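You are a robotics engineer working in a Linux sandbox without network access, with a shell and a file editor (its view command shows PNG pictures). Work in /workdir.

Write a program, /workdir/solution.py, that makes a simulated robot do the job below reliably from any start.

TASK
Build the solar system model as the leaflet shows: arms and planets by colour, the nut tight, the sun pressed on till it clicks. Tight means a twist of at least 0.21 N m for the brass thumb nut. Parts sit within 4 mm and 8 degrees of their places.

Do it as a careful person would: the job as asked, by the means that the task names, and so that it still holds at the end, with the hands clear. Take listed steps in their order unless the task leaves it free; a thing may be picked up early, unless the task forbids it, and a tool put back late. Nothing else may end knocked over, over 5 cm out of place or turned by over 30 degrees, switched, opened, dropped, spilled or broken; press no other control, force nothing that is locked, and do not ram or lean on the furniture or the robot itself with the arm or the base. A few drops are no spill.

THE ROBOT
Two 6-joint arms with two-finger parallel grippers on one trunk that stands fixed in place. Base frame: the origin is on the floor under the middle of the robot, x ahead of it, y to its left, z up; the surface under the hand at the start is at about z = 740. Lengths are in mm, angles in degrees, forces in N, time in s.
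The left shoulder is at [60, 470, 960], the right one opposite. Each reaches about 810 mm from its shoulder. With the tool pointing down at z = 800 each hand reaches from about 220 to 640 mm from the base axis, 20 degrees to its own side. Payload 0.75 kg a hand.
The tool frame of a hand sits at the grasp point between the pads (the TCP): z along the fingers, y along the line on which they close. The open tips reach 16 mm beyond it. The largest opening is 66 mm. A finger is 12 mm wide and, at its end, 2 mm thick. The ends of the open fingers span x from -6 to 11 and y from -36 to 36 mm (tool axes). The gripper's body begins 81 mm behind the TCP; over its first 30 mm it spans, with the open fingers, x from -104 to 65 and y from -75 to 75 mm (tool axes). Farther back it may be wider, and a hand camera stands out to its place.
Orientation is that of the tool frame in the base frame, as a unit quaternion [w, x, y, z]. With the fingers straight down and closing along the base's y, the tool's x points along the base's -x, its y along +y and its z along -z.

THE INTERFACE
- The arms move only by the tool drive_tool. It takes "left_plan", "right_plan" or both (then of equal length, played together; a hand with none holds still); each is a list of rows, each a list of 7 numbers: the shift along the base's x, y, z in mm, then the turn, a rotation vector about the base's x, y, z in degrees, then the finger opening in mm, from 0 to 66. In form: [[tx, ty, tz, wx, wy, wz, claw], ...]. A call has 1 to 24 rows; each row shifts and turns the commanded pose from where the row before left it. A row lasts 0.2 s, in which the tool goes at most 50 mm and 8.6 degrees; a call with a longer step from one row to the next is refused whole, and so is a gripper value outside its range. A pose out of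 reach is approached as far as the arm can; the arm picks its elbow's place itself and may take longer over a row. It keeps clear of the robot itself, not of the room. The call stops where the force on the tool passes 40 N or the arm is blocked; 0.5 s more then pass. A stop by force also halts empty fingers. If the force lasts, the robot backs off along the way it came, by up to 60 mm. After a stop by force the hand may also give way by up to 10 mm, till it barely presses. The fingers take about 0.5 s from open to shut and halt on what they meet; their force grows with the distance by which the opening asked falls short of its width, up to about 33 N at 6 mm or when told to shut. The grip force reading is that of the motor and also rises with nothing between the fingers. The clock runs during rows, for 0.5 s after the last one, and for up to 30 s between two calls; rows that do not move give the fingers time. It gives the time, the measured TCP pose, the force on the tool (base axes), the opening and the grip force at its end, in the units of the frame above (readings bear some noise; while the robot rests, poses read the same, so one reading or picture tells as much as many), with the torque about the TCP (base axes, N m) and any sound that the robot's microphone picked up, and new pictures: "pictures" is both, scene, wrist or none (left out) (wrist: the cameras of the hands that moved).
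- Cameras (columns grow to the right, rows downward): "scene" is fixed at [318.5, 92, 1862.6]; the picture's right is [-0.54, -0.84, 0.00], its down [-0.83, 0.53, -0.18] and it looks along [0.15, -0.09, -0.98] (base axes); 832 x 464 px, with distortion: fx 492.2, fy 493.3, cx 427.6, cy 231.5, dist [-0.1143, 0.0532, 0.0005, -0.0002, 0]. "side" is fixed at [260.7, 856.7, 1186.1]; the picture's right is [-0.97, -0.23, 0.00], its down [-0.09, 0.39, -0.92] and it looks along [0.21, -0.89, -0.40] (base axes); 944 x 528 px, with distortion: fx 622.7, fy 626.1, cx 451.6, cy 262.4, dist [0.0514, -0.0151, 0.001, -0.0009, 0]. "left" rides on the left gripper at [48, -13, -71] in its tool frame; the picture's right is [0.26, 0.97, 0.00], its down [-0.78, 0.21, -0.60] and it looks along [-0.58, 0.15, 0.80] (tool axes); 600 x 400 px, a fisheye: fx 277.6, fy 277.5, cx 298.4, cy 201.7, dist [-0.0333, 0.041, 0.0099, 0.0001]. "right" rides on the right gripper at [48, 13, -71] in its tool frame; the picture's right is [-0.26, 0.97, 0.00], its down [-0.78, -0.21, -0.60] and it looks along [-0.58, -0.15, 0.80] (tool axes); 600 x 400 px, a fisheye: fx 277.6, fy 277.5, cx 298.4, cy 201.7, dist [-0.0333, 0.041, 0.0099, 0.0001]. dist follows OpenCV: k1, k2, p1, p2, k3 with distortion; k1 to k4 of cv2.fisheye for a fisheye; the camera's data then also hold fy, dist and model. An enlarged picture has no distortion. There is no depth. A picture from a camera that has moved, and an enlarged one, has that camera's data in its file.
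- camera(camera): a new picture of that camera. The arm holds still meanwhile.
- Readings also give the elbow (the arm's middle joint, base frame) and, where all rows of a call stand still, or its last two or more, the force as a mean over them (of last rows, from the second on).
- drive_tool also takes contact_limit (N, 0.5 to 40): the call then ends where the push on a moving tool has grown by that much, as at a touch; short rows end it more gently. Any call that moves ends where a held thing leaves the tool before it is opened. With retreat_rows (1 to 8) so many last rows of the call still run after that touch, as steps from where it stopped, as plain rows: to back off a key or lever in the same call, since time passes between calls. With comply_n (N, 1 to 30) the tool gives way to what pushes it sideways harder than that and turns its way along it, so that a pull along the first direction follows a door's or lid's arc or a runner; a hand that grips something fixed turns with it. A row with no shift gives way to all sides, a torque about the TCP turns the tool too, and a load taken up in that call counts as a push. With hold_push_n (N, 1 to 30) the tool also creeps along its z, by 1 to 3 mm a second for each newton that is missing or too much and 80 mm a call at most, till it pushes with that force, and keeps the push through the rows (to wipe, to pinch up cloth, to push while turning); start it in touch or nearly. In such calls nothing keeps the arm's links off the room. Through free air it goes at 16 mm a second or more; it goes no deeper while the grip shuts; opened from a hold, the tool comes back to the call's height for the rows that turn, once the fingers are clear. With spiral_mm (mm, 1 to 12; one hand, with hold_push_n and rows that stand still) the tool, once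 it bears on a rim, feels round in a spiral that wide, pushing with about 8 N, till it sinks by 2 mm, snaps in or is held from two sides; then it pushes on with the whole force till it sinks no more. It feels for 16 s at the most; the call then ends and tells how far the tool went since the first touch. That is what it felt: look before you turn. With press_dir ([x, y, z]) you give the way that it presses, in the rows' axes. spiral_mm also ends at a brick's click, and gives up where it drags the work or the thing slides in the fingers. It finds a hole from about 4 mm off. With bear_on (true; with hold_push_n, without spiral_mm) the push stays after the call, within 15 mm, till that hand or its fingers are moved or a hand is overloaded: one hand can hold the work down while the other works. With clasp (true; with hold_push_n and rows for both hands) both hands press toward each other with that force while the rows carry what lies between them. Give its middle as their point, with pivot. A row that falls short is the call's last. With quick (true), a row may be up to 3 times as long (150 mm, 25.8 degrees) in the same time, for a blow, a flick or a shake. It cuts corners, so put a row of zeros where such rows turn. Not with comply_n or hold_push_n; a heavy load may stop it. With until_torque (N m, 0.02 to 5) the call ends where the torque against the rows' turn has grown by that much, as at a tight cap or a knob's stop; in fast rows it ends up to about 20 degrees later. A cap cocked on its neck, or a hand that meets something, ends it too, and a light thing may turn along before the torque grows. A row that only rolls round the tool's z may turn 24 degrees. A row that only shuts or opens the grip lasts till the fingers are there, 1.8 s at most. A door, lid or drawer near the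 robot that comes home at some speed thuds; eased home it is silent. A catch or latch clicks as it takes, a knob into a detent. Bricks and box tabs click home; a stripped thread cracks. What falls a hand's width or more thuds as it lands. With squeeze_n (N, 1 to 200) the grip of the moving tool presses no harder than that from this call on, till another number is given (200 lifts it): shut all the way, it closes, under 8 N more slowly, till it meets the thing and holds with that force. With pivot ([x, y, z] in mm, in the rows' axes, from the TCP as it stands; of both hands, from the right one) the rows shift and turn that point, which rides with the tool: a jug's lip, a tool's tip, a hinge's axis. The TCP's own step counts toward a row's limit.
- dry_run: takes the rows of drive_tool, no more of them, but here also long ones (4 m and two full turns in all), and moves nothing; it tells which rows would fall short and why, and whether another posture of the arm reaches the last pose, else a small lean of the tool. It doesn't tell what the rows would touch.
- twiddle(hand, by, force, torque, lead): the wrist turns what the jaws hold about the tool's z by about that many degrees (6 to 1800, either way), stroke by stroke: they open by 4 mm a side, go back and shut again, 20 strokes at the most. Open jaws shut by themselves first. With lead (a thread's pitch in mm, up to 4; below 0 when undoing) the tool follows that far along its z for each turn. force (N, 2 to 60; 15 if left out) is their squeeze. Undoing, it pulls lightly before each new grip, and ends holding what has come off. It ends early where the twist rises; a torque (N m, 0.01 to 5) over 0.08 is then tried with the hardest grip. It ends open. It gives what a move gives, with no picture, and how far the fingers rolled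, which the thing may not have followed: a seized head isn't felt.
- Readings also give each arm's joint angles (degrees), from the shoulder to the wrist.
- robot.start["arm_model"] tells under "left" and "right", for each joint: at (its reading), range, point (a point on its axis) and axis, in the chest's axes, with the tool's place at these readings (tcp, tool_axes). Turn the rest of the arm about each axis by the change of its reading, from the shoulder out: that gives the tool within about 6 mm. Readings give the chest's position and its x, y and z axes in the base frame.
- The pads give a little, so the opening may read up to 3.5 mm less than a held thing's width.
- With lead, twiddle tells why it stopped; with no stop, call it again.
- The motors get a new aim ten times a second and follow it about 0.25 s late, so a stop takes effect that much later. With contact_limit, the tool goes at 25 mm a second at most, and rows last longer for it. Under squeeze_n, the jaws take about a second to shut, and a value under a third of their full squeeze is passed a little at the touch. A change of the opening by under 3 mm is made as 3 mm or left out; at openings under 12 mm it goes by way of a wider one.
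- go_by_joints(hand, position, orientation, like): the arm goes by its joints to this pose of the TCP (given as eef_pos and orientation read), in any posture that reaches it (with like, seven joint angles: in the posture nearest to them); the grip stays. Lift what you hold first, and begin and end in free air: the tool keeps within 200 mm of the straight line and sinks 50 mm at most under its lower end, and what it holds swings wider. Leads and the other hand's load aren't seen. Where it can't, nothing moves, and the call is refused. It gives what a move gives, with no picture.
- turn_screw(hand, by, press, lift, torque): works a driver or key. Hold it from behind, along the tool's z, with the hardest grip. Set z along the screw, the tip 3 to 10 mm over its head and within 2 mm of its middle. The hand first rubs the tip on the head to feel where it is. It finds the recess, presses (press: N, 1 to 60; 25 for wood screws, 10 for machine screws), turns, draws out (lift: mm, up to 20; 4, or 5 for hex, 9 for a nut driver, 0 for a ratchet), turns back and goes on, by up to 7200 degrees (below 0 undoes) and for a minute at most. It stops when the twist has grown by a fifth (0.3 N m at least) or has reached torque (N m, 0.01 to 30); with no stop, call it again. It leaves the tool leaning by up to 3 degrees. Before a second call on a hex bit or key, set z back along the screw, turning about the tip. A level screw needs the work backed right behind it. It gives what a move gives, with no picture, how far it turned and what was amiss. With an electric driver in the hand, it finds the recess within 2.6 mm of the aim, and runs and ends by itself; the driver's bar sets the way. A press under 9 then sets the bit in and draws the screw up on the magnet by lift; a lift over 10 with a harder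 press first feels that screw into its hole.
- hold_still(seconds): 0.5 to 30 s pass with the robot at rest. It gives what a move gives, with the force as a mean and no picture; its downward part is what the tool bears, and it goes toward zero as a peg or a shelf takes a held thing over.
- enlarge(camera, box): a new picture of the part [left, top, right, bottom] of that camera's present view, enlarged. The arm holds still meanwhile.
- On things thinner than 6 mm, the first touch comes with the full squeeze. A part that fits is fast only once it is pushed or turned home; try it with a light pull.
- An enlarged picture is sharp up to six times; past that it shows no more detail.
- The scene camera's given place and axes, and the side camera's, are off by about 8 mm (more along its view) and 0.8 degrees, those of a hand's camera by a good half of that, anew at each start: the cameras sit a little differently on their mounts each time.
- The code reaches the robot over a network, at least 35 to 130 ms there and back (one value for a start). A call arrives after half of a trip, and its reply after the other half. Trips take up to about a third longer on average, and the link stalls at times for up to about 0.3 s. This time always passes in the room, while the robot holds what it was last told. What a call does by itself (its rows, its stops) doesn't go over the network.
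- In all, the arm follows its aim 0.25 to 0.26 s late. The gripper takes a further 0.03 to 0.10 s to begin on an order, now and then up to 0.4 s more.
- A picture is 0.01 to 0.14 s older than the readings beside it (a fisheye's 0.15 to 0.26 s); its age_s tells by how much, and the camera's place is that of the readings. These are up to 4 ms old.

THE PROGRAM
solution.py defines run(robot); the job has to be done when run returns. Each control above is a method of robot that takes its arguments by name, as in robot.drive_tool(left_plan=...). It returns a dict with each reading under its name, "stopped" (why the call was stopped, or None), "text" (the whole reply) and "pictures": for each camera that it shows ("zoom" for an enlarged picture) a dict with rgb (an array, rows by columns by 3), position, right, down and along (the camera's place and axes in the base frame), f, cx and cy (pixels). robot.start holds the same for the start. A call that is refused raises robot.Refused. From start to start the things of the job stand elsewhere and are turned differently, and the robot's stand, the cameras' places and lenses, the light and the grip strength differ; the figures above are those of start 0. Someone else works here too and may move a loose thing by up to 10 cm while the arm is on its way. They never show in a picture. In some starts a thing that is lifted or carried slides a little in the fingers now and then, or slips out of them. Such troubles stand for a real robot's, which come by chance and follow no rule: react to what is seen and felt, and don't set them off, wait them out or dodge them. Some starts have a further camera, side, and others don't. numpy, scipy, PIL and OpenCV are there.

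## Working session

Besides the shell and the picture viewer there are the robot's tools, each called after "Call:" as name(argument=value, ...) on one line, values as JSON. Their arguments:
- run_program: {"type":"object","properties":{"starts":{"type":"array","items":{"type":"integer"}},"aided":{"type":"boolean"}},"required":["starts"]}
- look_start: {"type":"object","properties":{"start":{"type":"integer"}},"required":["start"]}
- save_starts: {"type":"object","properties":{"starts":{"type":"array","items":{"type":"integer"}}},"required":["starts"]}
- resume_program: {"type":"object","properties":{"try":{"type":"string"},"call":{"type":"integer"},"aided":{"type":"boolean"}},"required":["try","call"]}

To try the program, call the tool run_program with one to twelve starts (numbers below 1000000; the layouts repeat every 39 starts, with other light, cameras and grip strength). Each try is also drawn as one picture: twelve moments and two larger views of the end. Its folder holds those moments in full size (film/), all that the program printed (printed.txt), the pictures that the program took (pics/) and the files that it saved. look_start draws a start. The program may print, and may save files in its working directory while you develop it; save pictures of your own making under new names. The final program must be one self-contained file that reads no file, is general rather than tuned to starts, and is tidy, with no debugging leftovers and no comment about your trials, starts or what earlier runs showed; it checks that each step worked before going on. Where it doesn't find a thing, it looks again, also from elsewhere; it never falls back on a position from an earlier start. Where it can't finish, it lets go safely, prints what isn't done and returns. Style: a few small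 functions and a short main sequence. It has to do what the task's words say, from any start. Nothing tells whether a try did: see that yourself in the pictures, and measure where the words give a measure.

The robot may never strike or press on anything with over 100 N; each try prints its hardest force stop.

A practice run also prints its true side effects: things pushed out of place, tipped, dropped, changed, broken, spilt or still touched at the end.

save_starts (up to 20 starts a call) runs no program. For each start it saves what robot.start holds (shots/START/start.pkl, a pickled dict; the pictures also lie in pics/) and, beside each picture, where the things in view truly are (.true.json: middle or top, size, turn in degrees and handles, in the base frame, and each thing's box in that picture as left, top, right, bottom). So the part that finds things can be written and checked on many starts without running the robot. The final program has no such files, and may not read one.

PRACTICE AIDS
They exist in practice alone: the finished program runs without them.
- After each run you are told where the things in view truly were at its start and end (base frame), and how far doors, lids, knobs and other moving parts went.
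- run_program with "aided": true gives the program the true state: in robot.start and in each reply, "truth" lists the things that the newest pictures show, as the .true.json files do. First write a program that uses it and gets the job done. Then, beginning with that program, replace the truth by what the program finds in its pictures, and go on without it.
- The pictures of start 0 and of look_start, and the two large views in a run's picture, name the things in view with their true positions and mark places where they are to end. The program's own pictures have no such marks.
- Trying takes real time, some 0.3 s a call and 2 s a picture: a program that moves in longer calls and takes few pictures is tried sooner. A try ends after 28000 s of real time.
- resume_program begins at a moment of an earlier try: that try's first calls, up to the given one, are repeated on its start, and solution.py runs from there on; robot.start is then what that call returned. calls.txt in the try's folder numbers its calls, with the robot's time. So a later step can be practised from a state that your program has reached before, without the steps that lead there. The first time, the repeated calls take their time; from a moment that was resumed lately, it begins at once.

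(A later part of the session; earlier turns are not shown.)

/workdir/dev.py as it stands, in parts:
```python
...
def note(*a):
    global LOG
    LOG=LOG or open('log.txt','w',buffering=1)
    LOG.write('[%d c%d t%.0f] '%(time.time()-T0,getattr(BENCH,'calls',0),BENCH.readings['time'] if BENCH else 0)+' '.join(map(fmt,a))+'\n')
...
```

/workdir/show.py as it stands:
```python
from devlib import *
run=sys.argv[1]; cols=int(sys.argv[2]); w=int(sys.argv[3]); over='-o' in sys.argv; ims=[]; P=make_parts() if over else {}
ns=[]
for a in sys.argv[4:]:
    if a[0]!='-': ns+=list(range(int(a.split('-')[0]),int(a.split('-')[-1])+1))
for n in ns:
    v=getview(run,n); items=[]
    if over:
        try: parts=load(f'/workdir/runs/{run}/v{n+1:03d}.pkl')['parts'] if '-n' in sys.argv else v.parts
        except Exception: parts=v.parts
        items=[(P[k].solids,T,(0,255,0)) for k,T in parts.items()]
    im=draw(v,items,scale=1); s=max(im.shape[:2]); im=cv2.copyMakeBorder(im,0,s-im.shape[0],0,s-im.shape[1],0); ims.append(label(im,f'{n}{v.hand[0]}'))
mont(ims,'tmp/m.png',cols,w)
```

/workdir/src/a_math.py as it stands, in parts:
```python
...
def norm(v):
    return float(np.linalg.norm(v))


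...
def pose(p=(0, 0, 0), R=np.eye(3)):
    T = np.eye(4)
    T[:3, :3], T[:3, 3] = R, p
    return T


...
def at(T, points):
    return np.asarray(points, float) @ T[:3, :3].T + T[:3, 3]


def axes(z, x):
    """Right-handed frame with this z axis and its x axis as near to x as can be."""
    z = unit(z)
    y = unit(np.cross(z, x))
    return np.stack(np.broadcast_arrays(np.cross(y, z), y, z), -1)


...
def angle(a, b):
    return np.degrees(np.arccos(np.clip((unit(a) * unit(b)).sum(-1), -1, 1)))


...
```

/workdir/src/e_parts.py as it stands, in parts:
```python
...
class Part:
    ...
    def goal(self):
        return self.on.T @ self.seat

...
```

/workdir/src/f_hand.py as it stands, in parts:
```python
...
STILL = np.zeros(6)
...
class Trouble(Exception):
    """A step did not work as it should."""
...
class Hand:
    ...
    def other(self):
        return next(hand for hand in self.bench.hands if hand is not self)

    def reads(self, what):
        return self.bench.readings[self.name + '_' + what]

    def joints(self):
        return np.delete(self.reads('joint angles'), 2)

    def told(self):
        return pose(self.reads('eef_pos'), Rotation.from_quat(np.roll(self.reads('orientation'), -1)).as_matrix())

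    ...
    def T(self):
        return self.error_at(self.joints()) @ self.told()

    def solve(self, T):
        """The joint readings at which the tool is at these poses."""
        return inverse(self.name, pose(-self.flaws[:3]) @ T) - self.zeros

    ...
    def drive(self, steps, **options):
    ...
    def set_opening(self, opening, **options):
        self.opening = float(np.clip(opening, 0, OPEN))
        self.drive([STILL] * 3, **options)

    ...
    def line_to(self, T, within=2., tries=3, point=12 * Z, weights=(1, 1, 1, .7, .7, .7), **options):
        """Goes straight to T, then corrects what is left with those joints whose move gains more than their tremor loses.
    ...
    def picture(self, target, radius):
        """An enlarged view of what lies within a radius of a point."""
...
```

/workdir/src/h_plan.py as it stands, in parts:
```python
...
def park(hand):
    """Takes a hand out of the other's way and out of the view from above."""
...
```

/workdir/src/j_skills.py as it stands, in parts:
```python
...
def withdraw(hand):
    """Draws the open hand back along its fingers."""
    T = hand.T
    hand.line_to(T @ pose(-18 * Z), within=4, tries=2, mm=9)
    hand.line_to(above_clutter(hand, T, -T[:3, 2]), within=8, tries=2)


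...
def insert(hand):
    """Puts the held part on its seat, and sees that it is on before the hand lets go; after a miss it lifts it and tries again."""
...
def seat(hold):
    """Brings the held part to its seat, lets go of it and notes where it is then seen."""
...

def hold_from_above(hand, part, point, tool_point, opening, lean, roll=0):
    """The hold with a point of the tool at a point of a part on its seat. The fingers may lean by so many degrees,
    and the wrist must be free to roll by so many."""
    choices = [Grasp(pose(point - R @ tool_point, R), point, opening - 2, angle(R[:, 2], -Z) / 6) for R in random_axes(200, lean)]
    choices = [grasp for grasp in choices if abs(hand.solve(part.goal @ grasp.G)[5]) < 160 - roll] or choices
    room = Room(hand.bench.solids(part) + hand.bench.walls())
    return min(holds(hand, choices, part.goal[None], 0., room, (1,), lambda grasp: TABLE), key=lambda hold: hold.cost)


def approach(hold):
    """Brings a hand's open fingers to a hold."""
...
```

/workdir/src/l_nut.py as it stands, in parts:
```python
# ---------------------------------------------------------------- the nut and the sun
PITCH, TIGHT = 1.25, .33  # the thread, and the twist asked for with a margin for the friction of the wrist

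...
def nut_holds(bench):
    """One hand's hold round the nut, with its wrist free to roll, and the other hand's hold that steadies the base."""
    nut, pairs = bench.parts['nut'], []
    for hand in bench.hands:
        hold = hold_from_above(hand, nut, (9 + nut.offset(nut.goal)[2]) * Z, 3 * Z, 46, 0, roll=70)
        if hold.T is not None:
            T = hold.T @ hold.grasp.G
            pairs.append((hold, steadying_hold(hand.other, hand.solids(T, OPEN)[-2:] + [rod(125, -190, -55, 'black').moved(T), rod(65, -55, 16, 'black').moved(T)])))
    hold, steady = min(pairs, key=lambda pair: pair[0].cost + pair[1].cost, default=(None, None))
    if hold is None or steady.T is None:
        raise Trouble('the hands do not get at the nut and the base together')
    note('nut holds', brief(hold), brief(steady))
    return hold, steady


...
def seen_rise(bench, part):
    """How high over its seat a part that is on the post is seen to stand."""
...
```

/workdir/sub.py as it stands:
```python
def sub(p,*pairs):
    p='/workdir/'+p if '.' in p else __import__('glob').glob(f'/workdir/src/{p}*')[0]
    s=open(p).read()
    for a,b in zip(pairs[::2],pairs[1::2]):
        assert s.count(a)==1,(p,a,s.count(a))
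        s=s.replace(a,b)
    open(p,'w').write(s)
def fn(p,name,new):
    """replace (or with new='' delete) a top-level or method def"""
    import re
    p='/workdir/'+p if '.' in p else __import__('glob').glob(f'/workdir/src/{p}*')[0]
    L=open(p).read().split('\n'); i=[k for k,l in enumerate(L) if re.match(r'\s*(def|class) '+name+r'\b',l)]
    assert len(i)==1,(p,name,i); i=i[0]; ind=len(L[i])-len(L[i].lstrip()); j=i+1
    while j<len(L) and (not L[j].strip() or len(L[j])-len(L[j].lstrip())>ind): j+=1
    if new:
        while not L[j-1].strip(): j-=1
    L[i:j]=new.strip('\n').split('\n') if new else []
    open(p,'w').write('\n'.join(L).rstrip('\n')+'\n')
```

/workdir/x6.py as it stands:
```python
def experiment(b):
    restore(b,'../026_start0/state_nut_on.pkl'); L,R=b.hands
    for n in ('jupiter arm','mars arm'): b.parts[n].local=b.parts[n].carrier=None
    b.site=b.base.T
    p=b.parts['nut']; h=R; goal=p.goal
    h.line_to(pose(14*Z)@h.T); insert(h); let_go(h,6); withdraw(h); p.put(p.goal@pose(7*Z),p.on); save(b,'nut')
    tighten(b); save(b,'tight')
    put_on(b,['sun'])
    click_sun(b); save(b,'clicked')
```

```bash
cd /workdir && W=200 N=120 ./lg 034
```

```text
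runs/034_start0
14 swing -99.70 [1.3 -1.7 -1.2] [0 1 2 -5 -1.] [4 5.1 1.8] -0.04
17 swing -49.00 [0.3 -3.6 -0.8] [2 1 1 -14 6.] [-5.8 -9.2 -1.6] -0.03
20 swing 1.50 [0 -2.9 0.9] [7 2 -4 -24 13.] [-5.3 -8.7 -0.2] -0.04
22 swing 51.90 [1 -3.6 0.7] [9 6 -10 -33 20.] [-8.3 -12.4 -2.3] 0.00
25 swing 102.00 [1.3 -3.1 1.2] [13 11 -19 -42 28.] [-8.8 -12.9 -1.6] 0.02
28 swing 152.70 [0.5 -3.2 0.5] [17 14 -22 -49 33.] [-9 -14.4 -2.4] 0.03
30 swing 102.60 [-0.8 -2.1 0.5] [16 16 -26 -44 38.] [-3.5 -4.1 0.5] -0.00
33 swing 51.80 [-0.4 -2.1 0.4] [12 20 -34 -34 46.] [-4.1 -4.6 1.3] -0.00
35 swing 1.70 [-1 -2.5 0.6] [10 23 -39 -27 53.] [-6.8 -9.4 0.5] 0.02
38 swing -48.60 [-0.6 -1.8 0.4] [7 29 -49 -19 62.] [-3.6 -3.5 1.6] 0.03
41 swing -99.30 [0.1 -2.3 0.5] [3 33 -56 -12 69.] [-9.9 -13.7 -2 ] -0.00
43 swing -149.50 [-0.4 -2.7 0.8] [0 36 -61 -4 76.] [-6.2 -8.2 -2.2] -0.02
45 fast -49.40 [1.6 -3.6 0.8] [2 46 -79 -14 94.] [-9.2 -13.7 -2.3] 0.01
47 fast 50.70 [1.2 -3.2 0.3] [5 56 -95 -20 113.] [-8.6 -11.5 -1.3] 0.01
49 fast 150.70 [1.8 -2.8 0.9] [8 71 -120 -30 137.] [-9.1 -12.5 -0.7] 0.01
51 fast 50.90 [0 -2.2 1 ] [7 80 -136 -21 155.] [-6.5 -7 0.4] 0.02
53 fast -49.10 [-0.1 -1.8 0.8] [4 94 -159 -12 177.] [-11.5 -16.5 -2.3] 0.01
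55 fast -149.20 [0.2 -2 1.5] [-1 107 -184 -2 201.] [-11 -16.3 -3.2] 0.01
59 until -59.50 [1.6 -2.8 0.3] [1 119 -202 -11 218.] [-9.3 -15.3 -1.3] 0.00
65 until 30.40 [1.7 -2.8 0.8] [4 129 -220 -19 235.] [-12.2 -15.9 -2.2] -0.04
70 until 120.50 [1.8 -2.5 0.8] [7 143 -244 -27 256.] [-0.2 -1.2 2 ] -0.05
70 cpu 3.46 rss 376
```

```bash
cd /workdir && cat > tmp/e.py <<'EOF'
import sys; sys.path.insert(0,'/workdir')
from sub import *
fn('f_','twiddle','''
    def roll(self, degrees, rate, rest=0, **options):
        """Turns the tool about its own axis, clockwise as seen from the wrist, by so many degrees a row."""
        n = int(abs(degrees) / rate) + 1
        self.slack = np.zeros(6)
        return self.drive([np.r_[0, 0, 0, self.told()[:3, 2] * degrees / n]] * n + [STILL] * rest, **options)

    def twist(self):
        """The torque with which the tool turns clockwise."""
        return -self.told()[:3, 2] @ self.reads('ft_torque')
''')
fn('l_','tighten','''
def new_grip(hand, nut):
    """Opens the fingers, turns them back as far as they go and grips the nut again."""
    middle = np.r_[hand.T[:2, 3], nut.goal[2, 3] + 18.5]
    hand.set_opening(46)
    hand.roll(-145 - hand.side * hand.joints()[5], 23)
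    hand.line_to(pose(.5 * middle + .5 * at(nut.goal, 18.5 * Z), axes(-Z, hand.T[:3, 0])), within=1.5, tries=4, point=0 * Z, mm=8)
    hand.set_opening(0)
    note('grip', hand.T[:3, 3] - nut.goal[:3, 3], angle(hand.T[:3, 2], -Z), hand.reads('finger_gap'))
    if not 25 < hand.reads('finger_gap') < 32:
        raise Trouble('the fingers have lost the nut')


def pull_tight(hand):
    """Turns the nut by small steps and reads the twist after each. Returns whether it got tight."""
    for _ in range(15):
        hand.roll(2, 1.5, rest=3)
        note('twist', hand.twist(), hand.joints()[5], hand.reads('finger_gap'))
        if hand.twist() > TIGHT:
            hand.roll(-2, 1.5)
            return True
    return False


def screw_down(hand, nut):
    """Runs the nut down its thread, stroke by stroke, and pulls it tight."""
    for _ in range(14):
        new_grip(hand, nut)
        snug = hand.roll(275, 6, until_torque=.12)['stopped']
        note('stroke', hand.joints()[5], hand.twist(), hand.T[:3, 3] - nut.goal[:3, 3], angle(hand.T[:3, 2], -Z), hand.reads('finger_gap'))
        hand.other.picture(nut.centre, 45)  # note
        if snug and pull_tight(hand):
            return
    raise Trouble('the nut does not get tight')


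def tighten(bench):
    """Tightens the nut while the other hand holds the base, and sees that it is down on the disc."""
    nut = bench.parts['nut']
    hold, steady = nut_holds(bench)
    park(steady.hand)
    approach(hold)
    approach(steady)
    steady.hand.set_opening(0)
    note('steady', steady.hand.reads('finger_gap'))
    if not 8 < steady.hand.reads('finger_gap') < 15:
        raise Trouble('the fingers missed the arm')
    screw_down(hold.hand, nut)
    for each in (hold, steady):
        each.hand.set_opening(each.opening)
    for each in (steady, hold):
        withdraw(each.hand)
    park(steady.hand)
    if seen_rise(bench, nut) > 2:
        raise Trouble('the nut has stuck above the disc')
''')
sub('l_','PITCH, TIGHT = 1.25, .33  # the thread, and the twist asked for with a margin for the friction of the wrist','TIGHT = .35  # N m at the wrist: the twist asked for, and a margin for the friction of the joint and the noise of its reading',
', 3 * Z, 46, 0, roll=70)',', 3 * Z, 46, 0)')
sub('j_','''opening, lean, roll=0):
    """The hold with a point of the tool at a point of a part on its seat. The fingers may lean by so many degrees,
    and the wrist must be free to roll by so many."""''','''opening, lean):
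    """The hold with a point of the tool at a point of a part on its seat; the fingers may lean by so many degrees."""''',
'''    choices = [grasp for grasp in choices if abs(hand.solve(part.goal @ grasp.G)[5]) < 160 - roll] or choices
''','')
EOF
python3 tmp/e.py; ./mk x6.py
```

```text
(no output)
```

Call:
resume_program(try="026_start0", call=546)

```text
start 0: the program ran to its end; ended at 1328 s after 138 calls; force stops 0; side effects: solar jupiter arm on the floor; solar uranus arm is still touched; solar base is still touched; picture: runs/035_start0/film.png
truly, at the start (base frame, mm): solar system base middle [408.0, -4.0, 794.0], turned -12.0 degrees; mercury arm middle [385.0, 331.0, 757.0], turned 60.0 degrees; venus arm middle [600.0, 331.0, 757.0], turned 154.0 degrees; earth arm middle [323.0, 190.0, 757.0], turned 147.0 degrees; mars arm middle [507.0, 186.0, 771.0], turned -91.0 degrees; jupiter arm middle [489.0, 384.0, 758.0], turned -72.0 degrees; saturn arm middle [338.0, 341.0, 757.0], turned 114.0 degrees; uranus arm middle [584.0, 209.0, 771.0], turned -91.0 degrees; neptune arm middle [475.0, 147.0, 757.0], turned 147.0 degrees; mercury ball middle [470.0, -395.0, 767.0], turned 96.0 degrees; venus ball middle [526.0, -388.0, 770.0], turned -40.0 degrees; earth ball middle [578.0, -396.0, 771.0], turned 106.0 degrees; mars ball middle [449.0, -193.0, 758.0], turned 93.0 degrees; jupiter ball middle [375.0, -414.0, 781.0], turned 78.0 degrees; saturn ball middle [526.0, -305.0, 777.0], turned 160.0 degrees; uranus ball middle [440.0, -449.0, 774.0], turned -6.0 degrees
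truly, at the end (base frame, mm): solar system base middle [358.0, -4.0, 794.0], turned -176.0 degrees; mercury arm middle [404.0, 19.0, 784.0], turned 27.0 degrees; venus arm middle [376.0, 51.0, 784.0], turned 71.0 degrees; earth arm middle [329.0, 54.0, 784.0], turned 117.0 degrees; mars arm middle [505.0, 184.0, 771.0], turned -91.0 degrees; saturn arm middle [331.0, -86.0, 784.0], turned -108.0 degrees; uranus arm middle [401.0, -89.0, 785.0], turned -63.0 degrees; neptune arm middle [456.0, -36.0, 784.0], turned -19.0 degrees; mercury ball middle [470.0, -395.0, 767.0], turned 96.0 degrees; venus ball middle [526.0, -388.0, 770.0], turned -40.0 degrees; earth ball middle [578.0, -396.0, 771.0], turned 106.0 degrees; mars ball middle [449.0, -193.0, 758.0], turned 93.0 degrees; jupiter ball middle [375.0, -414.0, 781.0], turned 78.0 degrees; saturn ball middle [526.0, -305.0, 777.0], turned 160.0 degrees; uranus ball middle [440.0, -449.0, 774.0], turned -6.0 degrees; neptune ball middle [549.0, -244.0, 763.0], turned 153.0 degrees
EXC
```

```bash
cd /workdir; W=170 N=120 ./lg 035
```

```text
runs/035_start0
1058 support 0.64 [-0.2 0 -0.1 0 0.1 -0.1]
1058 measure 0.39 [-1.7 -0.7 -5.2 0.6 -1.6 -10.4]
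1066 hover 1.24 [0 -0.5 -1.2]
1068 entry [-0.5 -0.1 -8.8]
1071 pushed [-0.1 -0.1 7.3]
1071 support 0.72 [0.4 0 -0.5 0 0 0.1]
1071 measure 0.44 [0.3 -0.1 -0.2 0.1 -0.8 0 ]
1077 STATE nut
1077 nut holds (left c0.8 p[0 0 16.] w44 lean0 o46) (right c3.4 p[122 0 5.] w12 lean34 o26)
1102 close in [0.6 1.1 -0.5 0.2 0.3 0 ]
1114 close in [1 -0.2 2.1 0 -0.3 0.4]
1119 steady 10.60
1128 grip [0.1 -1.8 20.9] 1.90 28.80
1139 stroke -129.70 0.02 [3.2 -0.3 17.9] 3.66 28.40
1150 grip [0 -3.6 22 ] 0.93 28.00
1163 stroke -128.90 0.05 [4.6 -2.6 21.9] 2.74 28.20
1172 grip [1 -2.2 18.4] 1.15 28.00
1183 stroke -130.30 0.02 [1.5 -2.1 17.8] 2.05 28.20
1192 grip [1.2 -0.7 18.7] 1.04 28.40
1204 stroke -130.00 0.05 [-2.1 0.8 19.1] 3.20 28.20
1214 grip [-1.8 1.5 16.8] 0.80 28.40
1226 stroke -129.70 0.07 [-2 1.2 16.8] 2.80 28.20
1236 grip [-2.5 1.1 15.4] 0.12 28.40
1248 stroke -129.60 0.05 [-3.7 2.5 15.9] 3.51 28.20
1257 grip [-4.5 0.7 17.6] 0.13 28.00
1269 stroke -130.30 0.10 [-1.6 2.5 16.1] 1.14 28.00
1277 grip [-3.7 0.1 19.7] 0.56 28.00
1290 REPLY drive_tool stopped in row 21 (left hand): the torque grew by the amount asked; the commanded pose is now the measured one stopped in row 21 (left hand): the to
1290 stroke -117.10 -0.19 [2.3 0.5 21.6] 3.05 28.20
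1292 twist 0.07 -116.80 28.20
1294 twist 0.28 -118.20 28.20
1295 twist 0.30 -119.80 28.20
1297 twist 0.25 -122.00 28.00
1298 twist 0.08 -125.40 27.80
1300 twist -0.03 -128.00 27.60
1302 twist 0.01 -129.60 27.20
1303 twist 0.04 -131.60 27.00
1305 twist 0.03 -133.60 26.80
1307 twist 0.18 -135.00 26.80
1308 twist 0.19 -136.80 26.40
1310 twist 0.16 -139.40 25.80
1311 twist 0.07 -141.50 22.80
1313 twist 0.30 -142.20 22.60
1315 twist 0.21 -144.90 20.00
1323 REPLY drive_tool stopped in row 5 (left hand): the arm was blocked (hand on something outside); the commanded pose is now the measured one stopped in row 5 (left han
1328 grip [-5.3 -9 24.2] 0.76 0.00
1328 Traceback (most recent call last):
 line 2183, in experiment
 line 1988, in tighten
 line 1968, in screw_down
 line 1951, in new_grip
<run_path>.Trouble: the fingers have lost the nut

1328 cpu 10.20 rss 387
```

```bash
cd /workdir && cat > tmp/e.py <<'EOF'
import sys; sys.path.insert(0,'/workdir')
from sub import *
fn('l_','new_grip','''
def new_grip(hand, nut):
    """Opens the fingers, turns them back as far as they go and grips the nut again."""
    middle = at(nut.goal, 18.5 * Z)
    hand.set_opening(52)
    hand.line_to(pose(middle, hand.T[:3, :3]), within=5, tries=2, point=0 * Z, mm=8)
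    hand.roll(-145 - hand.side * hand.joints()[5], 23)
    hand.line_to(pose(middle, axes(-Z, hand.T[:3, 0])), within=1.5, tries=4, point=0 * Z, mm=8)
    hand.set_opening(0)
    note('grip', hand.T[:3, 3] - nut.goal[:3, 3], angle(hand.T[:3, 2], -Z), hand.reads('finger_gap'), hand.reads('gripper_force'))
    if not 25 < hand.reads('finger_gap') < 32:
        raise Trouble('the fingers have lost the nut')
''')
fn('l_','pull_tight','''
def pull_tight(hand):
    """Turns the nut by small steps until the pads slip on it, which shows as the hand wandering off. Returns the greatest twist."""
    start, twists = hand.T[:2, 3], [0.]
    while len(twists) < 10 and norm(hand.T[:2, 3] - start) < 3:
        hand.roll(2, 1.5, rest=2)
        twists.append(hand.twist())
        note('twist', hand.twist(), hand.joints()[5], hand.reads('finger_gap'), hand.T[:2, 3] - start)
    hand.roll(-2, 1.5)
    return max(twists)
''')
fn('l_','screw_down','''
def screw_down(hand, nut):
    """Runs the nut down its thread, stroke by stroke, and pulls it as tight as the grip allows."""
    twists = []
    for _ in range(18):
        new_grip(hand, nut)
        if twists and twists[-1] > TIGHT / 2:
            twists.append(pull_tight(hand))
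        else:
            twists = [TIGHT] * bool(hand.roll(275, 6, until_torque=.12)['stopped'])
        note('stroke', hand.joints()[5], hand.twist(), hand.T[:3, 3] - nut.goal[:3, 3], angle(hand.T[:3, 2], -Z), hand.reads('finger_gap'))
        if len(twists) > 3 and max(twists[1:]) > TIGHT:
            return
    raise Trouble('the nut does not get tight')
''')
sub('l_','TIGHT = .35 ','TIGHT = .26 ')
EOF
python3 tmp/e.py; ./mk x6.py
```

```text
(no output)
```

Call:
resume_program(try="026_start0", call=546)

```text
start 0: the program ran to its end; ended at 2238 s after 647 calls; force stops 0; side effects: solar jupiter arm on the floor; solar sun is still touched; picture: runs/036_start0/film.png
truly, at the start (base frame, mm): solar system base middle [408.0, -4.0, 794.0], turned -12.0 degrees; mercury arm middle [385.0, 331.0, 757.0], turned 60.0 degrees; venus arm middle [600.0, 331.0, 757.0], turned 154.0 degrees; earth arm middle [323.0, 190.0, 757.0], turned 147.0 degrees; mars arm middle [507.0, 186.0, 771.0], turned -91.0 degrees; jupiter arm middle [489.0, 384.0, 758.0], turned -72.0 degrees; saturn arm middle [338.0, 341.0, 757.0], turned 114.0 degrees; uranus arm middle [584.0, 209.0, 771.0], turned -91.0 degrees; neptune arm middle [475.0, 147.0, 757.0], turned 147.0 degrees; mercury ball middle [470.0, -395.0, 767.0], turned 96.0 degrees; venus ball middle [526.0, -388.0, 770.0], turned -40.0 degrees; earth ball middle [578.0, -396.0, 771.0], turned 106.0 degrees; mars ball middle [449.0, -193.0, 758.0], turned 93.0 degrees; jupiter ball middle [375.0, -414.0, 781.0], turned 78.0 degrees; saturn ball middle [526.0, -305.0, 777.0], turned 160.0 degrees; uranus ball middle [440.0, -449.0, 774.0], turned -6.0 degrees
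truly, at the end (base frame, mm): solar system base middle [348.0, -4.0, 794.0], turned -173.0 degrees; mercury arm middle [393.0, 21.0, 784.0], turned 29.0 degrees; venus arm middle [365.0, 51.0, 784.0], turned 74.0 degrees; earth arm middle [317.0, 52.0, 784.0], turned 119.0 degrees; mars arm middle [505.0, 184.0, 771.0], turned -91.0 degrees; saturn arm middle [324.0, -88.0, 784.0], turned -106.0 degrees; uranus arm middle [396.0, -86.0, 784.0], turned -59.0 degrees; neptune arm middle [447.0, -32.0, 784.0], turned -15.0 degrees; mercury ball middle [470.0, -395.0, 767.0], turned 96.0 degrees; venus ball middle [526.0, -388.0, 770.0], turned -40.0 degrees; earth ball middle [578.0, -396.0, 771.0], turned 106.0 degrees; mars ball middle [449.0, -193.0, 758.0], turned 93.0 degrees; jupiter ball middle [375.0, -414.0, 781.0], turned 78.0 degrees; saturn ball middle [526.0, -305.0, 777.0], turned 160.0 degrees; uranus ball middle [440.0, -449.0, 774.0], turned -6.0 degrees; neptune ball middle [549.0, -244.0, 763.0], turned 153.0 degrees
HOPELESS the sun has shifted in the fingers
```

```bash
cd /workdir; W=150 N=110 ./lg 036 "support|close in"
```

```text
runs/036_start0
1685 measure 0.31 [0.1 0 -0.2 -1.5 -4.1 -0.1]
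1690 measure 0.32 [0.1 -0.2 0 -30.5 12 -28.6]
1690 TROUBLE the sun has shifted in the fingers
1701 locate base 0.66 [-0.8 0.4 0 0 0 -0.6]
1701 ONWARD (left c0.7 p[0 0 0.] w56 lean24 o66)
1723 handover look 0.30 [0.8 -0.8 1.1 0.3 3.3 -1.2]
1728 close in [-2.1 -0.2 -0.5 0.2 0.2 -0.4]
1731 gap 54.00 56 [0 0 2.2 -0.6 0.2 -0.1]
1735 ONWARD (left c0.7 p[0 0 0.] w56 lean24 o66)
1758 measure 0.19 [-0.8 0.4 -0.5 -6.1 -0.5 0 ]
1762 hover 0.62 [-0.6 -0.2 1.4]
1764 entry [-0.1 -0.9 -5.3]
1765 pushed [0.2 -3.6 -0.2]
1765 measure 0.24 [-0.2 0 0.5 -2.6 2.3 -0.2]
1770 measure 0.22 [0.1 0.1 0.5 -4 1.8 0 ]
1770 TROUBLE the sun has shifted in the fingers
1786 locate base 0.66 [0.1 0.1 0 0 0 -0.4]
1811 locate sun 2 0.35 [515.6 468.9 766.9] 42 15.25
1811 PLAN sun 605 1.62 (left c0.6 p[0 0 0.] w56 lean11 o66.0) (left c1.1 p[0 0 0.] w56 lean34 o66)
1824 last look 0.41 0.74 [-0.1 -0.1 0 -0.6 -4 -0.9]
1828 close in [0.9 0.7 -1 0.3 0.4 0.3]
1832 gap 54.20 56 [0.7 -0.6 -0.2 0 1.2 -0.1]
1836 REPLY drive_tool stopped in row 9 (left hand): the held thing left the tool; the commanded pose is now the measured one stopped in row 9 (left ha
1836 TROUBLE the sun slipped out of the left hand
1846 locate base 0.64 [-0.1 0.2 0 0 0 0.2]
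1858 locate sun 2 0.36 [515.4 469.5 766.9] 159 7.26
1858 PLAN sun 605 4.44 (left c1.1 p[0 0 -38.] w16 lean15 o34) (right c0.5 p[0 0 0.] w56 lean12 o66)
1883 last look 0.36 0.75 [0.1 0 -0.2 0.9 -0.6 0.3]
1886 close in [-0.7 -0.9 1 -0.2 0.3 -0.2]
1891 gap 14.00 16 [-0.9 -0.4 0.3 -1 0.5 -0.3]
1894 STATE sun_picked
1894 ONWARD (right c0.5 p[0 0 0.] w56 lean12 o66)
1911 handover look 0.35 [0.1 -2.1 -0.4 1.7 0.1 1.1]
1916 close in [-1 -1.3 2 -0.2 0 0.2]
1920 gap 54.20 56 [-1.6 -1 -0.9 -0.5 0.1 -0.6]
1924 ONWARD (right c0.5 p[0 0 0.] w56 lean12 o66)
1948 measure 0.33 [0.8 -0.3 1.5 -0.5 4.8 0 ]
1953 hover 0.67 [0.5 -0.3 0.7]
1955 entry [0.7 -0.7 -2.6]
1957 pushed [3.2 0.7 13 ]
1960 measure 0.31 [0.1 -0.1 0.3 -0.8 4.2 0 ]
1964 hover 0.87 [0.2 -0.5 1.1]
1966 entry [0.3 -0.1 -2.4]
1968 pushed [1.7 0.2 13.7]
1971 measure 0.29 [0.3 0.4 0 -1.2 3 0.1]
1971 TROUBLE the sun has shifted in the fingers
1983 locate base 0.70 [-0.4 -0.3 0 0 0 0.1]
1983 ONWARD (right c0.7 p[0 0 0.] w56 lean23 o66)
1999 measure 0.31 [0.3 -0.2 0.1 -1.4 0.7 0 ]
2006 hover 0.64 [0 0.4 1.9]
2008 entry [2.7 3.1 -2 ]
2011 measure 0.30 [-0.2 -0.3 0 -0.6 0.8 0 ]
2014 hover 0.64 [-0.3 0.1 2.7]
2016 entry [0.7 1.7 -1.8]
2018 pushed [1 2.4 14 ]
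2022 measure 0.31 [0.4 0.3 -0.6 -2.3 1.4 0 ]
2030 hover 1.17 [-0.4 -0.3 2.2]
2032 entry [-0.9 1.7 -2.4]
2034 pushed [-0.7 2.2 13.5]
2037 measure 0.29 [0 -0.1 0.1 -1.5 0.5 0.1]
2046 hover 0.89 [0.2 0 3 ]
2047 entry [1.2 0.9 -2.7]
2049 pushed [1.3 1.5 13.3]
2053 measure 0.30 [0.3 0.4 0.2 -3.7 1.5 0.1]
2055 hover 0.24 [0.1 0.1 1.1]
2057 entry [0.8 0.6 -2.5]
2059 pushed [1.3 1.5 13.2]
2062 measure 0.31 [-0.4 -0.2 0.8 0 0.4 0 ]
2065 hover 0.59 [-0.3 0.3 0.5]
2067 entry [0.8 1.2 -1.8]
2069 pushed [1.6 2.6 14 ]
2072 measure 0.29 [0.1 0.6 0 -2.7 0.7 0 ]
2072 TROUBLE the sun has shifted in the fingers
2082 locate base 0.64 [-0.3 -0.1 0 0 0 0 ]
2114 locate sun 2 0.43 [519.4 -640.5 767.1] 73 41.20
2114 PLAN sun 605 2.36 (right c1.0 p[0 0 0.] w56 lean30 o66.0) (right c1.4 p[0 0 0.] w56 lean43 o66)
2131 last look 0.37 0.73 [0.2 0 -0.5 3 -0.6 -0.5]
2136 close in [-0.9 0.6 1.4 -0.1 0.1 -0.2]
2138 gap 54.20 56 [-1.1 -1.3 0.2 0.7 -0.1 0.1]
2143 STATE sun_picked
2143 ONWARD (right c1.4 p[0 0 0.] w56 lean43 o66)
2160 measure 0.27 [0.4 1.1 0.1 -2.3 2.6 0 ]
2165 hover 0.44 [0 -0.2 2.2]
2167 entry [-0.2 -0.4 -4 ]
2169 pushed [0.3 1.2 1.1]
2169 measure 0.34 [0.1 0.1 0.3 3.2 -2.5 -0.1]
2175 measure 0.29 [-0.2 -0.1 0.5 0.1 -1.5 -0.1]
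2179 hover 0.86 [-0.5 0.1 -0.1]
2181 entry [1.4 0.7 -4 ]
2183 pushed [1.9 2.8 2.1]
2183 measure 0.34 [0.2 0.1 -0.4 2.5 1.9 0 ]
2188 measure 0.32 [-0.1 -0.1 0 -3.1 2.8 0.2]
2194 hover 0.66 [0.2 0.2 1.6]
2195 entry [1.3 -0.1 -3.4]
2197 pushed [2.4 2.5 1.8]
2197 measure 0.29 [-0.3 0.5 -0.8 2.9 2.2 0.1]
2203 measure 0.31 [0.4 -0.7 0.7 0.3 -0.6 0 ]
2212 hover 1.62 [1.5 0.4 1.2]
2214 entry [4.4 2.8 -3.7]
2216 pushed [6.1 5 1.2]
2216 measure 0.38 [0.2 0.3 0.2 -4.5 -1.1 -0.2]
2221 measure 0.31 [-0.3 -0.2 -0.2 -3.7 3.7 -0.4]
2229 hover 0.86 [-0.6 0.6 2 ]
2230 entry [-1.1 -2.4 -9.6]
2232 pushed [-0.3 -0.3 1.6]
2232 measure 0.36 [0.4 -0.2 0.4 -2.6 4.6 0.1]
2238 measure 0.41 [-0.3 0.2 -0.2 -10.8 -36.5 7.1]
2238 TROUBLE the sun has shifted in the fingers
2238 HOPELESS the sun has shifted in the fingers
2238 cpu 135.53 rss 387
```

```bash
cd /workdir; W=130 N=400 ./lg 036 "support|close in|hover" | head -105
```

```text
runs/036_start0
1058 measure 0.40 [-1.5 -0.6 -5.2 0.7 -1.7 -13.6]
1064 hover 0.64 [0.2 0.4 0.4]
1066 entry [-0.1 0.9 -4.9]
1069 pushed [0.1 0.8 28 ]
1073 measure 0.46 [-0.6 -0.4 0.2 -1.1 1.6 0 ]
1081 hover 1.68 [-1.3 0.6 1 ]
1083 entry [-1.7 2.2 0.3]
1086 measure 0.47 [0.4 0 -0.3 -0.3 -0.1 0 ]
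1094 hover 0.84 [0 0.7 1.3]
1096 entry [-0.4 -0.7 -5.1]
1099 pushed [0.1 0.3 7.2]
1099 measure 0.49 [-0.2 -0.5 0.2 -2 0.3 0 ]
1105 STATE nut
1105 nut holds (left c0.8 p[0 0 16.] w44 lean0 o46) (right c3.9 p[107 0 5.] w12 lean33 o26)
1145 steady 10.80
1152 grip [0.6 0 18.9] 0.28 28.80 33.30
1163 stroke -129.60 0.09 [-0.8 0.8 19.1] 3.29 28.80
1173 grip [-1.1 1.6 17.6] 0.46 28.40 32.90
1183 stroke -129.70 0.08 [-1.2 1.3 17.4] 2.60 28.20
1194 grip [-0.9 1.4 18 ] 0.57 28.00 32.70
1206 stroke -129.60 0.06 [-1.1 0.7 17.1] 2.94 28.00
1217 grip [-0.8 0.8 18 ] 0.39 28.20 32.90
1230 stroke -130.50 0.03 [-0.3 0.7 17.2] 2.64 28.20
1240 grip [-1 -1.4 20.4] 0.76 28.20 33.40
1252 stroke -130.80 0.07 [1.7 0.5 18.6] 0.62 28.00
1261 grip [-0.6 0.4 18.7] 0.06 28.40 32.50
1272 stroke -129.90 0.02 [0.7 0.2 18.6] 3.20 28.40
1283 grip [-0.2 1.5 16.8] 0.42 28.40 32.70
1294 stroke -130.00 0.08 [0 0.9 16.6] 2.73 28.20
1303 grip [-0.3 0.3 18.3] 0.82 28.20 32.70
1318 REPLY drive_tool stopped in row 22 (left hand): the torque grew by the amount asked; the commanded pose is now the measured o
1318 stroke -121.60 -0.13 [2.5 1.6 18.3] 2.11 28.20
1328 grip [0.3 -0.4 18.7] 0.56 28.20 32.70
1329 twist 0.19 143.30 28.20 [-0.1 0 ]
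1331 twist 0.22 141.50 28.20 [0 -0.]
1332 twist 0.28 139.60 28.20 [-0.2 0 ]
1334 twist 0.29 137.50 28.40 [-0.2 0 ]
1335 twist 0.26 135.50 28.40 [-0.4 -0.1]
1336 twist 0.29 133.60 28.40 [-0.5 -0.2]
1338 twist 0.29 131.70 28.40 [-0.6 -0.1]
1339 twist 0.21 129.20 28.40 [-0.7 -0.3]
1341 twist 0.08 126.10 28.00 [-1.6 -0.8]
1342 stroke 127.00 -0.09 [-1.4 -1.3 18.7] 1.37 28.00
1345 grip [-0.2 0.4 18.8] 0.91 28.40 33.20
1347 twist 0.12 144.40 28.20 [-0.1 -0.2]
1348 twist 0.15 142.90 28.20 [-0.1 -0.3]
1349 twist 0.19 141.00 28.20 [-0.2 -0.2]
1351 twist 0.22 139.40 28.00 [-0.1 -0.2]
1352 twist 0.23 137.40 28.00 [-0.2 -0.2]
1354 twist 0.30 135.20 28.00 [-0.2 -0.3]
1355 twist 0.27 133.50 28.20 [-0.2 -0.1]
1356 twist 0.30 131.60 28.20 [-0.3 -0.1]
1358 twist 0.31 129.50 28.20 [-0.2 0 ]
1359 stroke 129.30 -0.01 [-0.4 0.3 18.9] 1.46 28.20
1366 grip [0.1 0.3 18.3] 0.36 28.80 33.00
1367 twist 0.13 144.80 28.60 [-0.3 0 ]
1368 twist 0.17 142.90 28.40 [-0.6 -0.4]
1370 twist 0.17 141.30 28.20 [-0.6 -0.8]
1371 twist 0.15 139.10 28.20 [-0.7 -1 ]
1373 twist 0.18 137.30 28.00 [-0.6 -0.6]
1374 twist 0.26 135.60 28.00 [-0.6 -0.5]
1375 twist 0.25 133.80 28.00 [-0.7 -0.5]
1377 twist 0.30 132.00 28.00 [-0.6 -0.3]
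1378 twist 0.32 129.60 28.20 [-0.7 -0.5]
1379 stroke 129.70 0.05 [-0.6 -0.2 18.4] 0.41 28.20
1400 locate base 0.52 [0 2.5 0 0 0 -0.5]
1426 seen rise nut 0.26 [0.1 -0.3 -0.2 -0.1 -0.2 0 ]
1426 STATE tight
1450 locate sun 2 0.54 [681.7 -229.1 768.6] 55 0.93
1450 PLAN sun 605 2.27 (right c1.6 p[0 0 0.] w56 lean34 o66.0) (right c0.8 p[0 0 0.] w56 lean23 o66)
1465 last look 0.51 0.80 [0.3 0.1 -0.5 0.1 -0.1 -0.1]
1472 gap 54.20 56 [-0.2 -0.5 -0.5 0.7 -0.1 -0.2]
1475 REPLY drive_tool stopped in row 1 (right hand): the held thing left the tool; the commanded pose is now the measured one stop
1475 TROUBLE the sun slipped out of the right hand
1487 locate base 0.61 [-0.2 0.3 0 0 0 0.3]
1495 locate sun 2 0.00 [681.8 -230 759 ] 55 1.57
1500 picked out sun 0.71 0.71 [698.6 -360.4 766.8] 50
1511 locate sun 2 0.54 [694.4 -356.6 767.8] 50 5.76
1511 PLAN sun 605 2.42 (right c1.9 p[0 0 0.] w56 lean41 o66.0) (right c0.6 p[0 0 0.] w56 lean9 o66)
1528 last look 0.52 0.76 [0.2 0.1 -0.4 0 0 0 ]
1532 TROUBLE the right fingers met something
1545 locate base 0.65 [-0.1 0.1 0 0 0 -0.5]
1557 locate sun 2 0.54 [701.4 -356 768.3] 48 6.82
1557 PLAN sun 605 2.72 (right c2.2 p[0 0 0.] w56 lean39 o66.0) (right c1.0 p[0 0 0.] w56 lean8 o66)
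1576 last look 0.49 0.72 [0.2 0.2 -0.7 0 0 0 ]
1585 gap 54.40 56 [-0.7 2 -0.4 -2 0.4 -1 ]
1590 STATE sun_picked
1590 ONWARD (right c1.0 p[0 0 0.] w56 lean8 o66)
1610 measure 0.26 [-0.3 0.3 -1 1.1 0.3 0 ]
1619 hover 1.09 [-0.9 0.5 1.8]
1620 entry [-0.5 0.7 -5.5]
1622 pushed [2.3 1 0.6]
1622 measure 0.33 [-0.1 -0.3 0.4 -3.1 -3.2 -0.1]
1627 measure 0.41 [0.4 0.3 -0.6 -34.8 19.9 -11.6]
1627 TROUBLE the sun has shifted in the fingers
1634 TROUBLE the left hand has no free way
1651 locate base 0.68 [0.2 -0.1 0 0 0 0 ]
1651 ONWARD (right c2.2 p[0 0 0.] w56 lean49 o66)
1677 measure 0.26 [-0.1 0.4 -1 2.1 6.8 0 ]
1682 hover 0.74 [0.4 0.3 0.6]
1683 entry [0.2 0.8 -6.3]
1685 pushed [2.3 2.9 0.7]
1685 measure 0.31 [0.1 0 -0.2 -1.5 -4.1 -0.1]
1690 measure 0.32 [0.1 -0.2 0 -30.5 12 -28.6]
```

```bash
cd /workdir && grep -E "\] pic " runs/036_start0/log.txt | sed -E 's/^\[[0-9]+ c[0-9]+ t([0-9]+)\] pic /\1:/' | awk -F: '$1>=1465 && ($1<1480 || ($1>1605 && $1<1692)|| ($1>1750 && $1<1775) || ($1>2155 && $1<2190))' | tr '\n' ';'
```

```text
1465:13 right;1610:25 right;1610:26 left;1622:27 right;1622:28 left;1627:29 right;1627:30 left;1651:31 left;1677:32 right;1677:33 left;1685:34 right;1685:35 left;1690:36 right;1690:37 left;1758:41 left;1758:42 right;1765:43 left;1765:44 right;1770:45 left;1770:46 right;2160:82 right;2160:83 left;2169:84 right;2169:85 left;2175:86 right;2175:87 left;2183:88 right;2183:89 left;2188:90 right;2188:91 left;
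```

```bash
cd /workdir && ./py show.py 036_start0 6 290 25-30 32-37 41-46 82-87 -o -n
```

```text
(no output)
```

View /workdir/tmp/m.png

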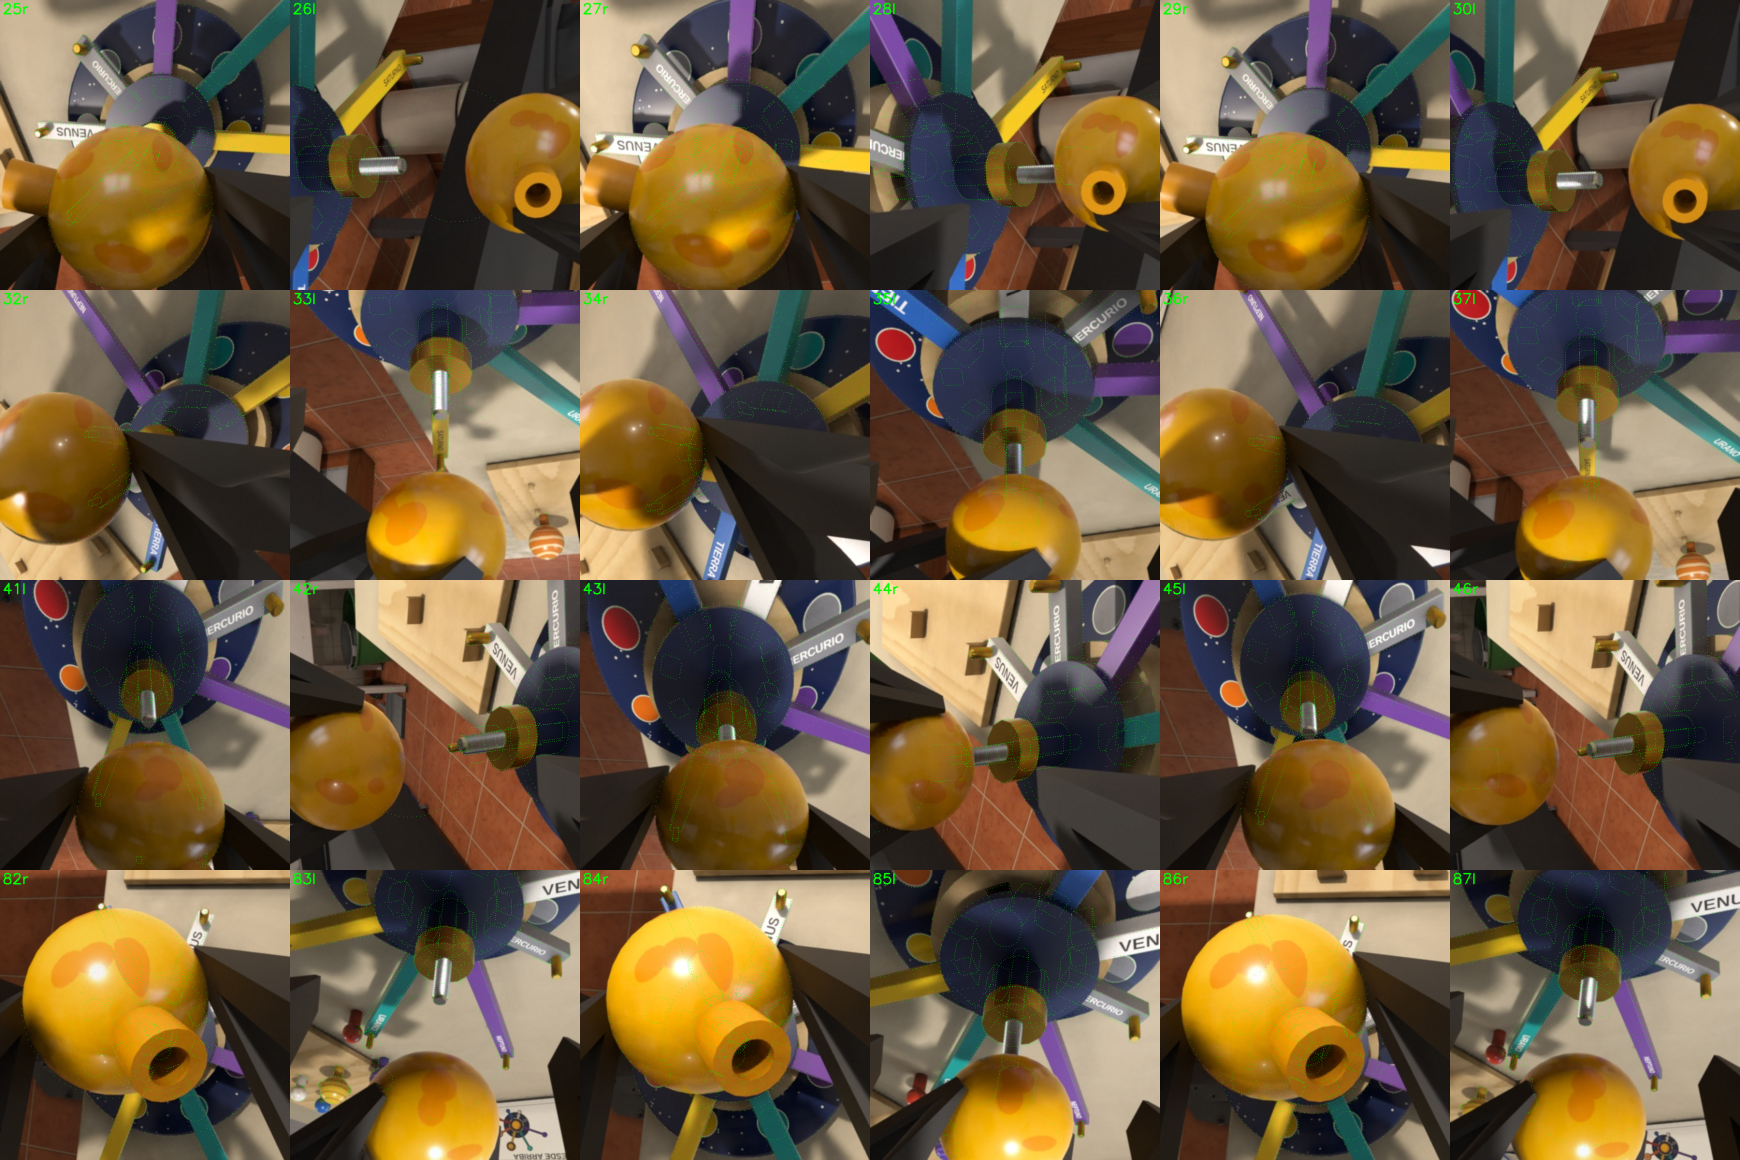

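```bash
cd /workdir && ./py show.py 036_start0 6 290 11-24 47-49 52-54 79-81 -o -n
```

```text
(no output)
```

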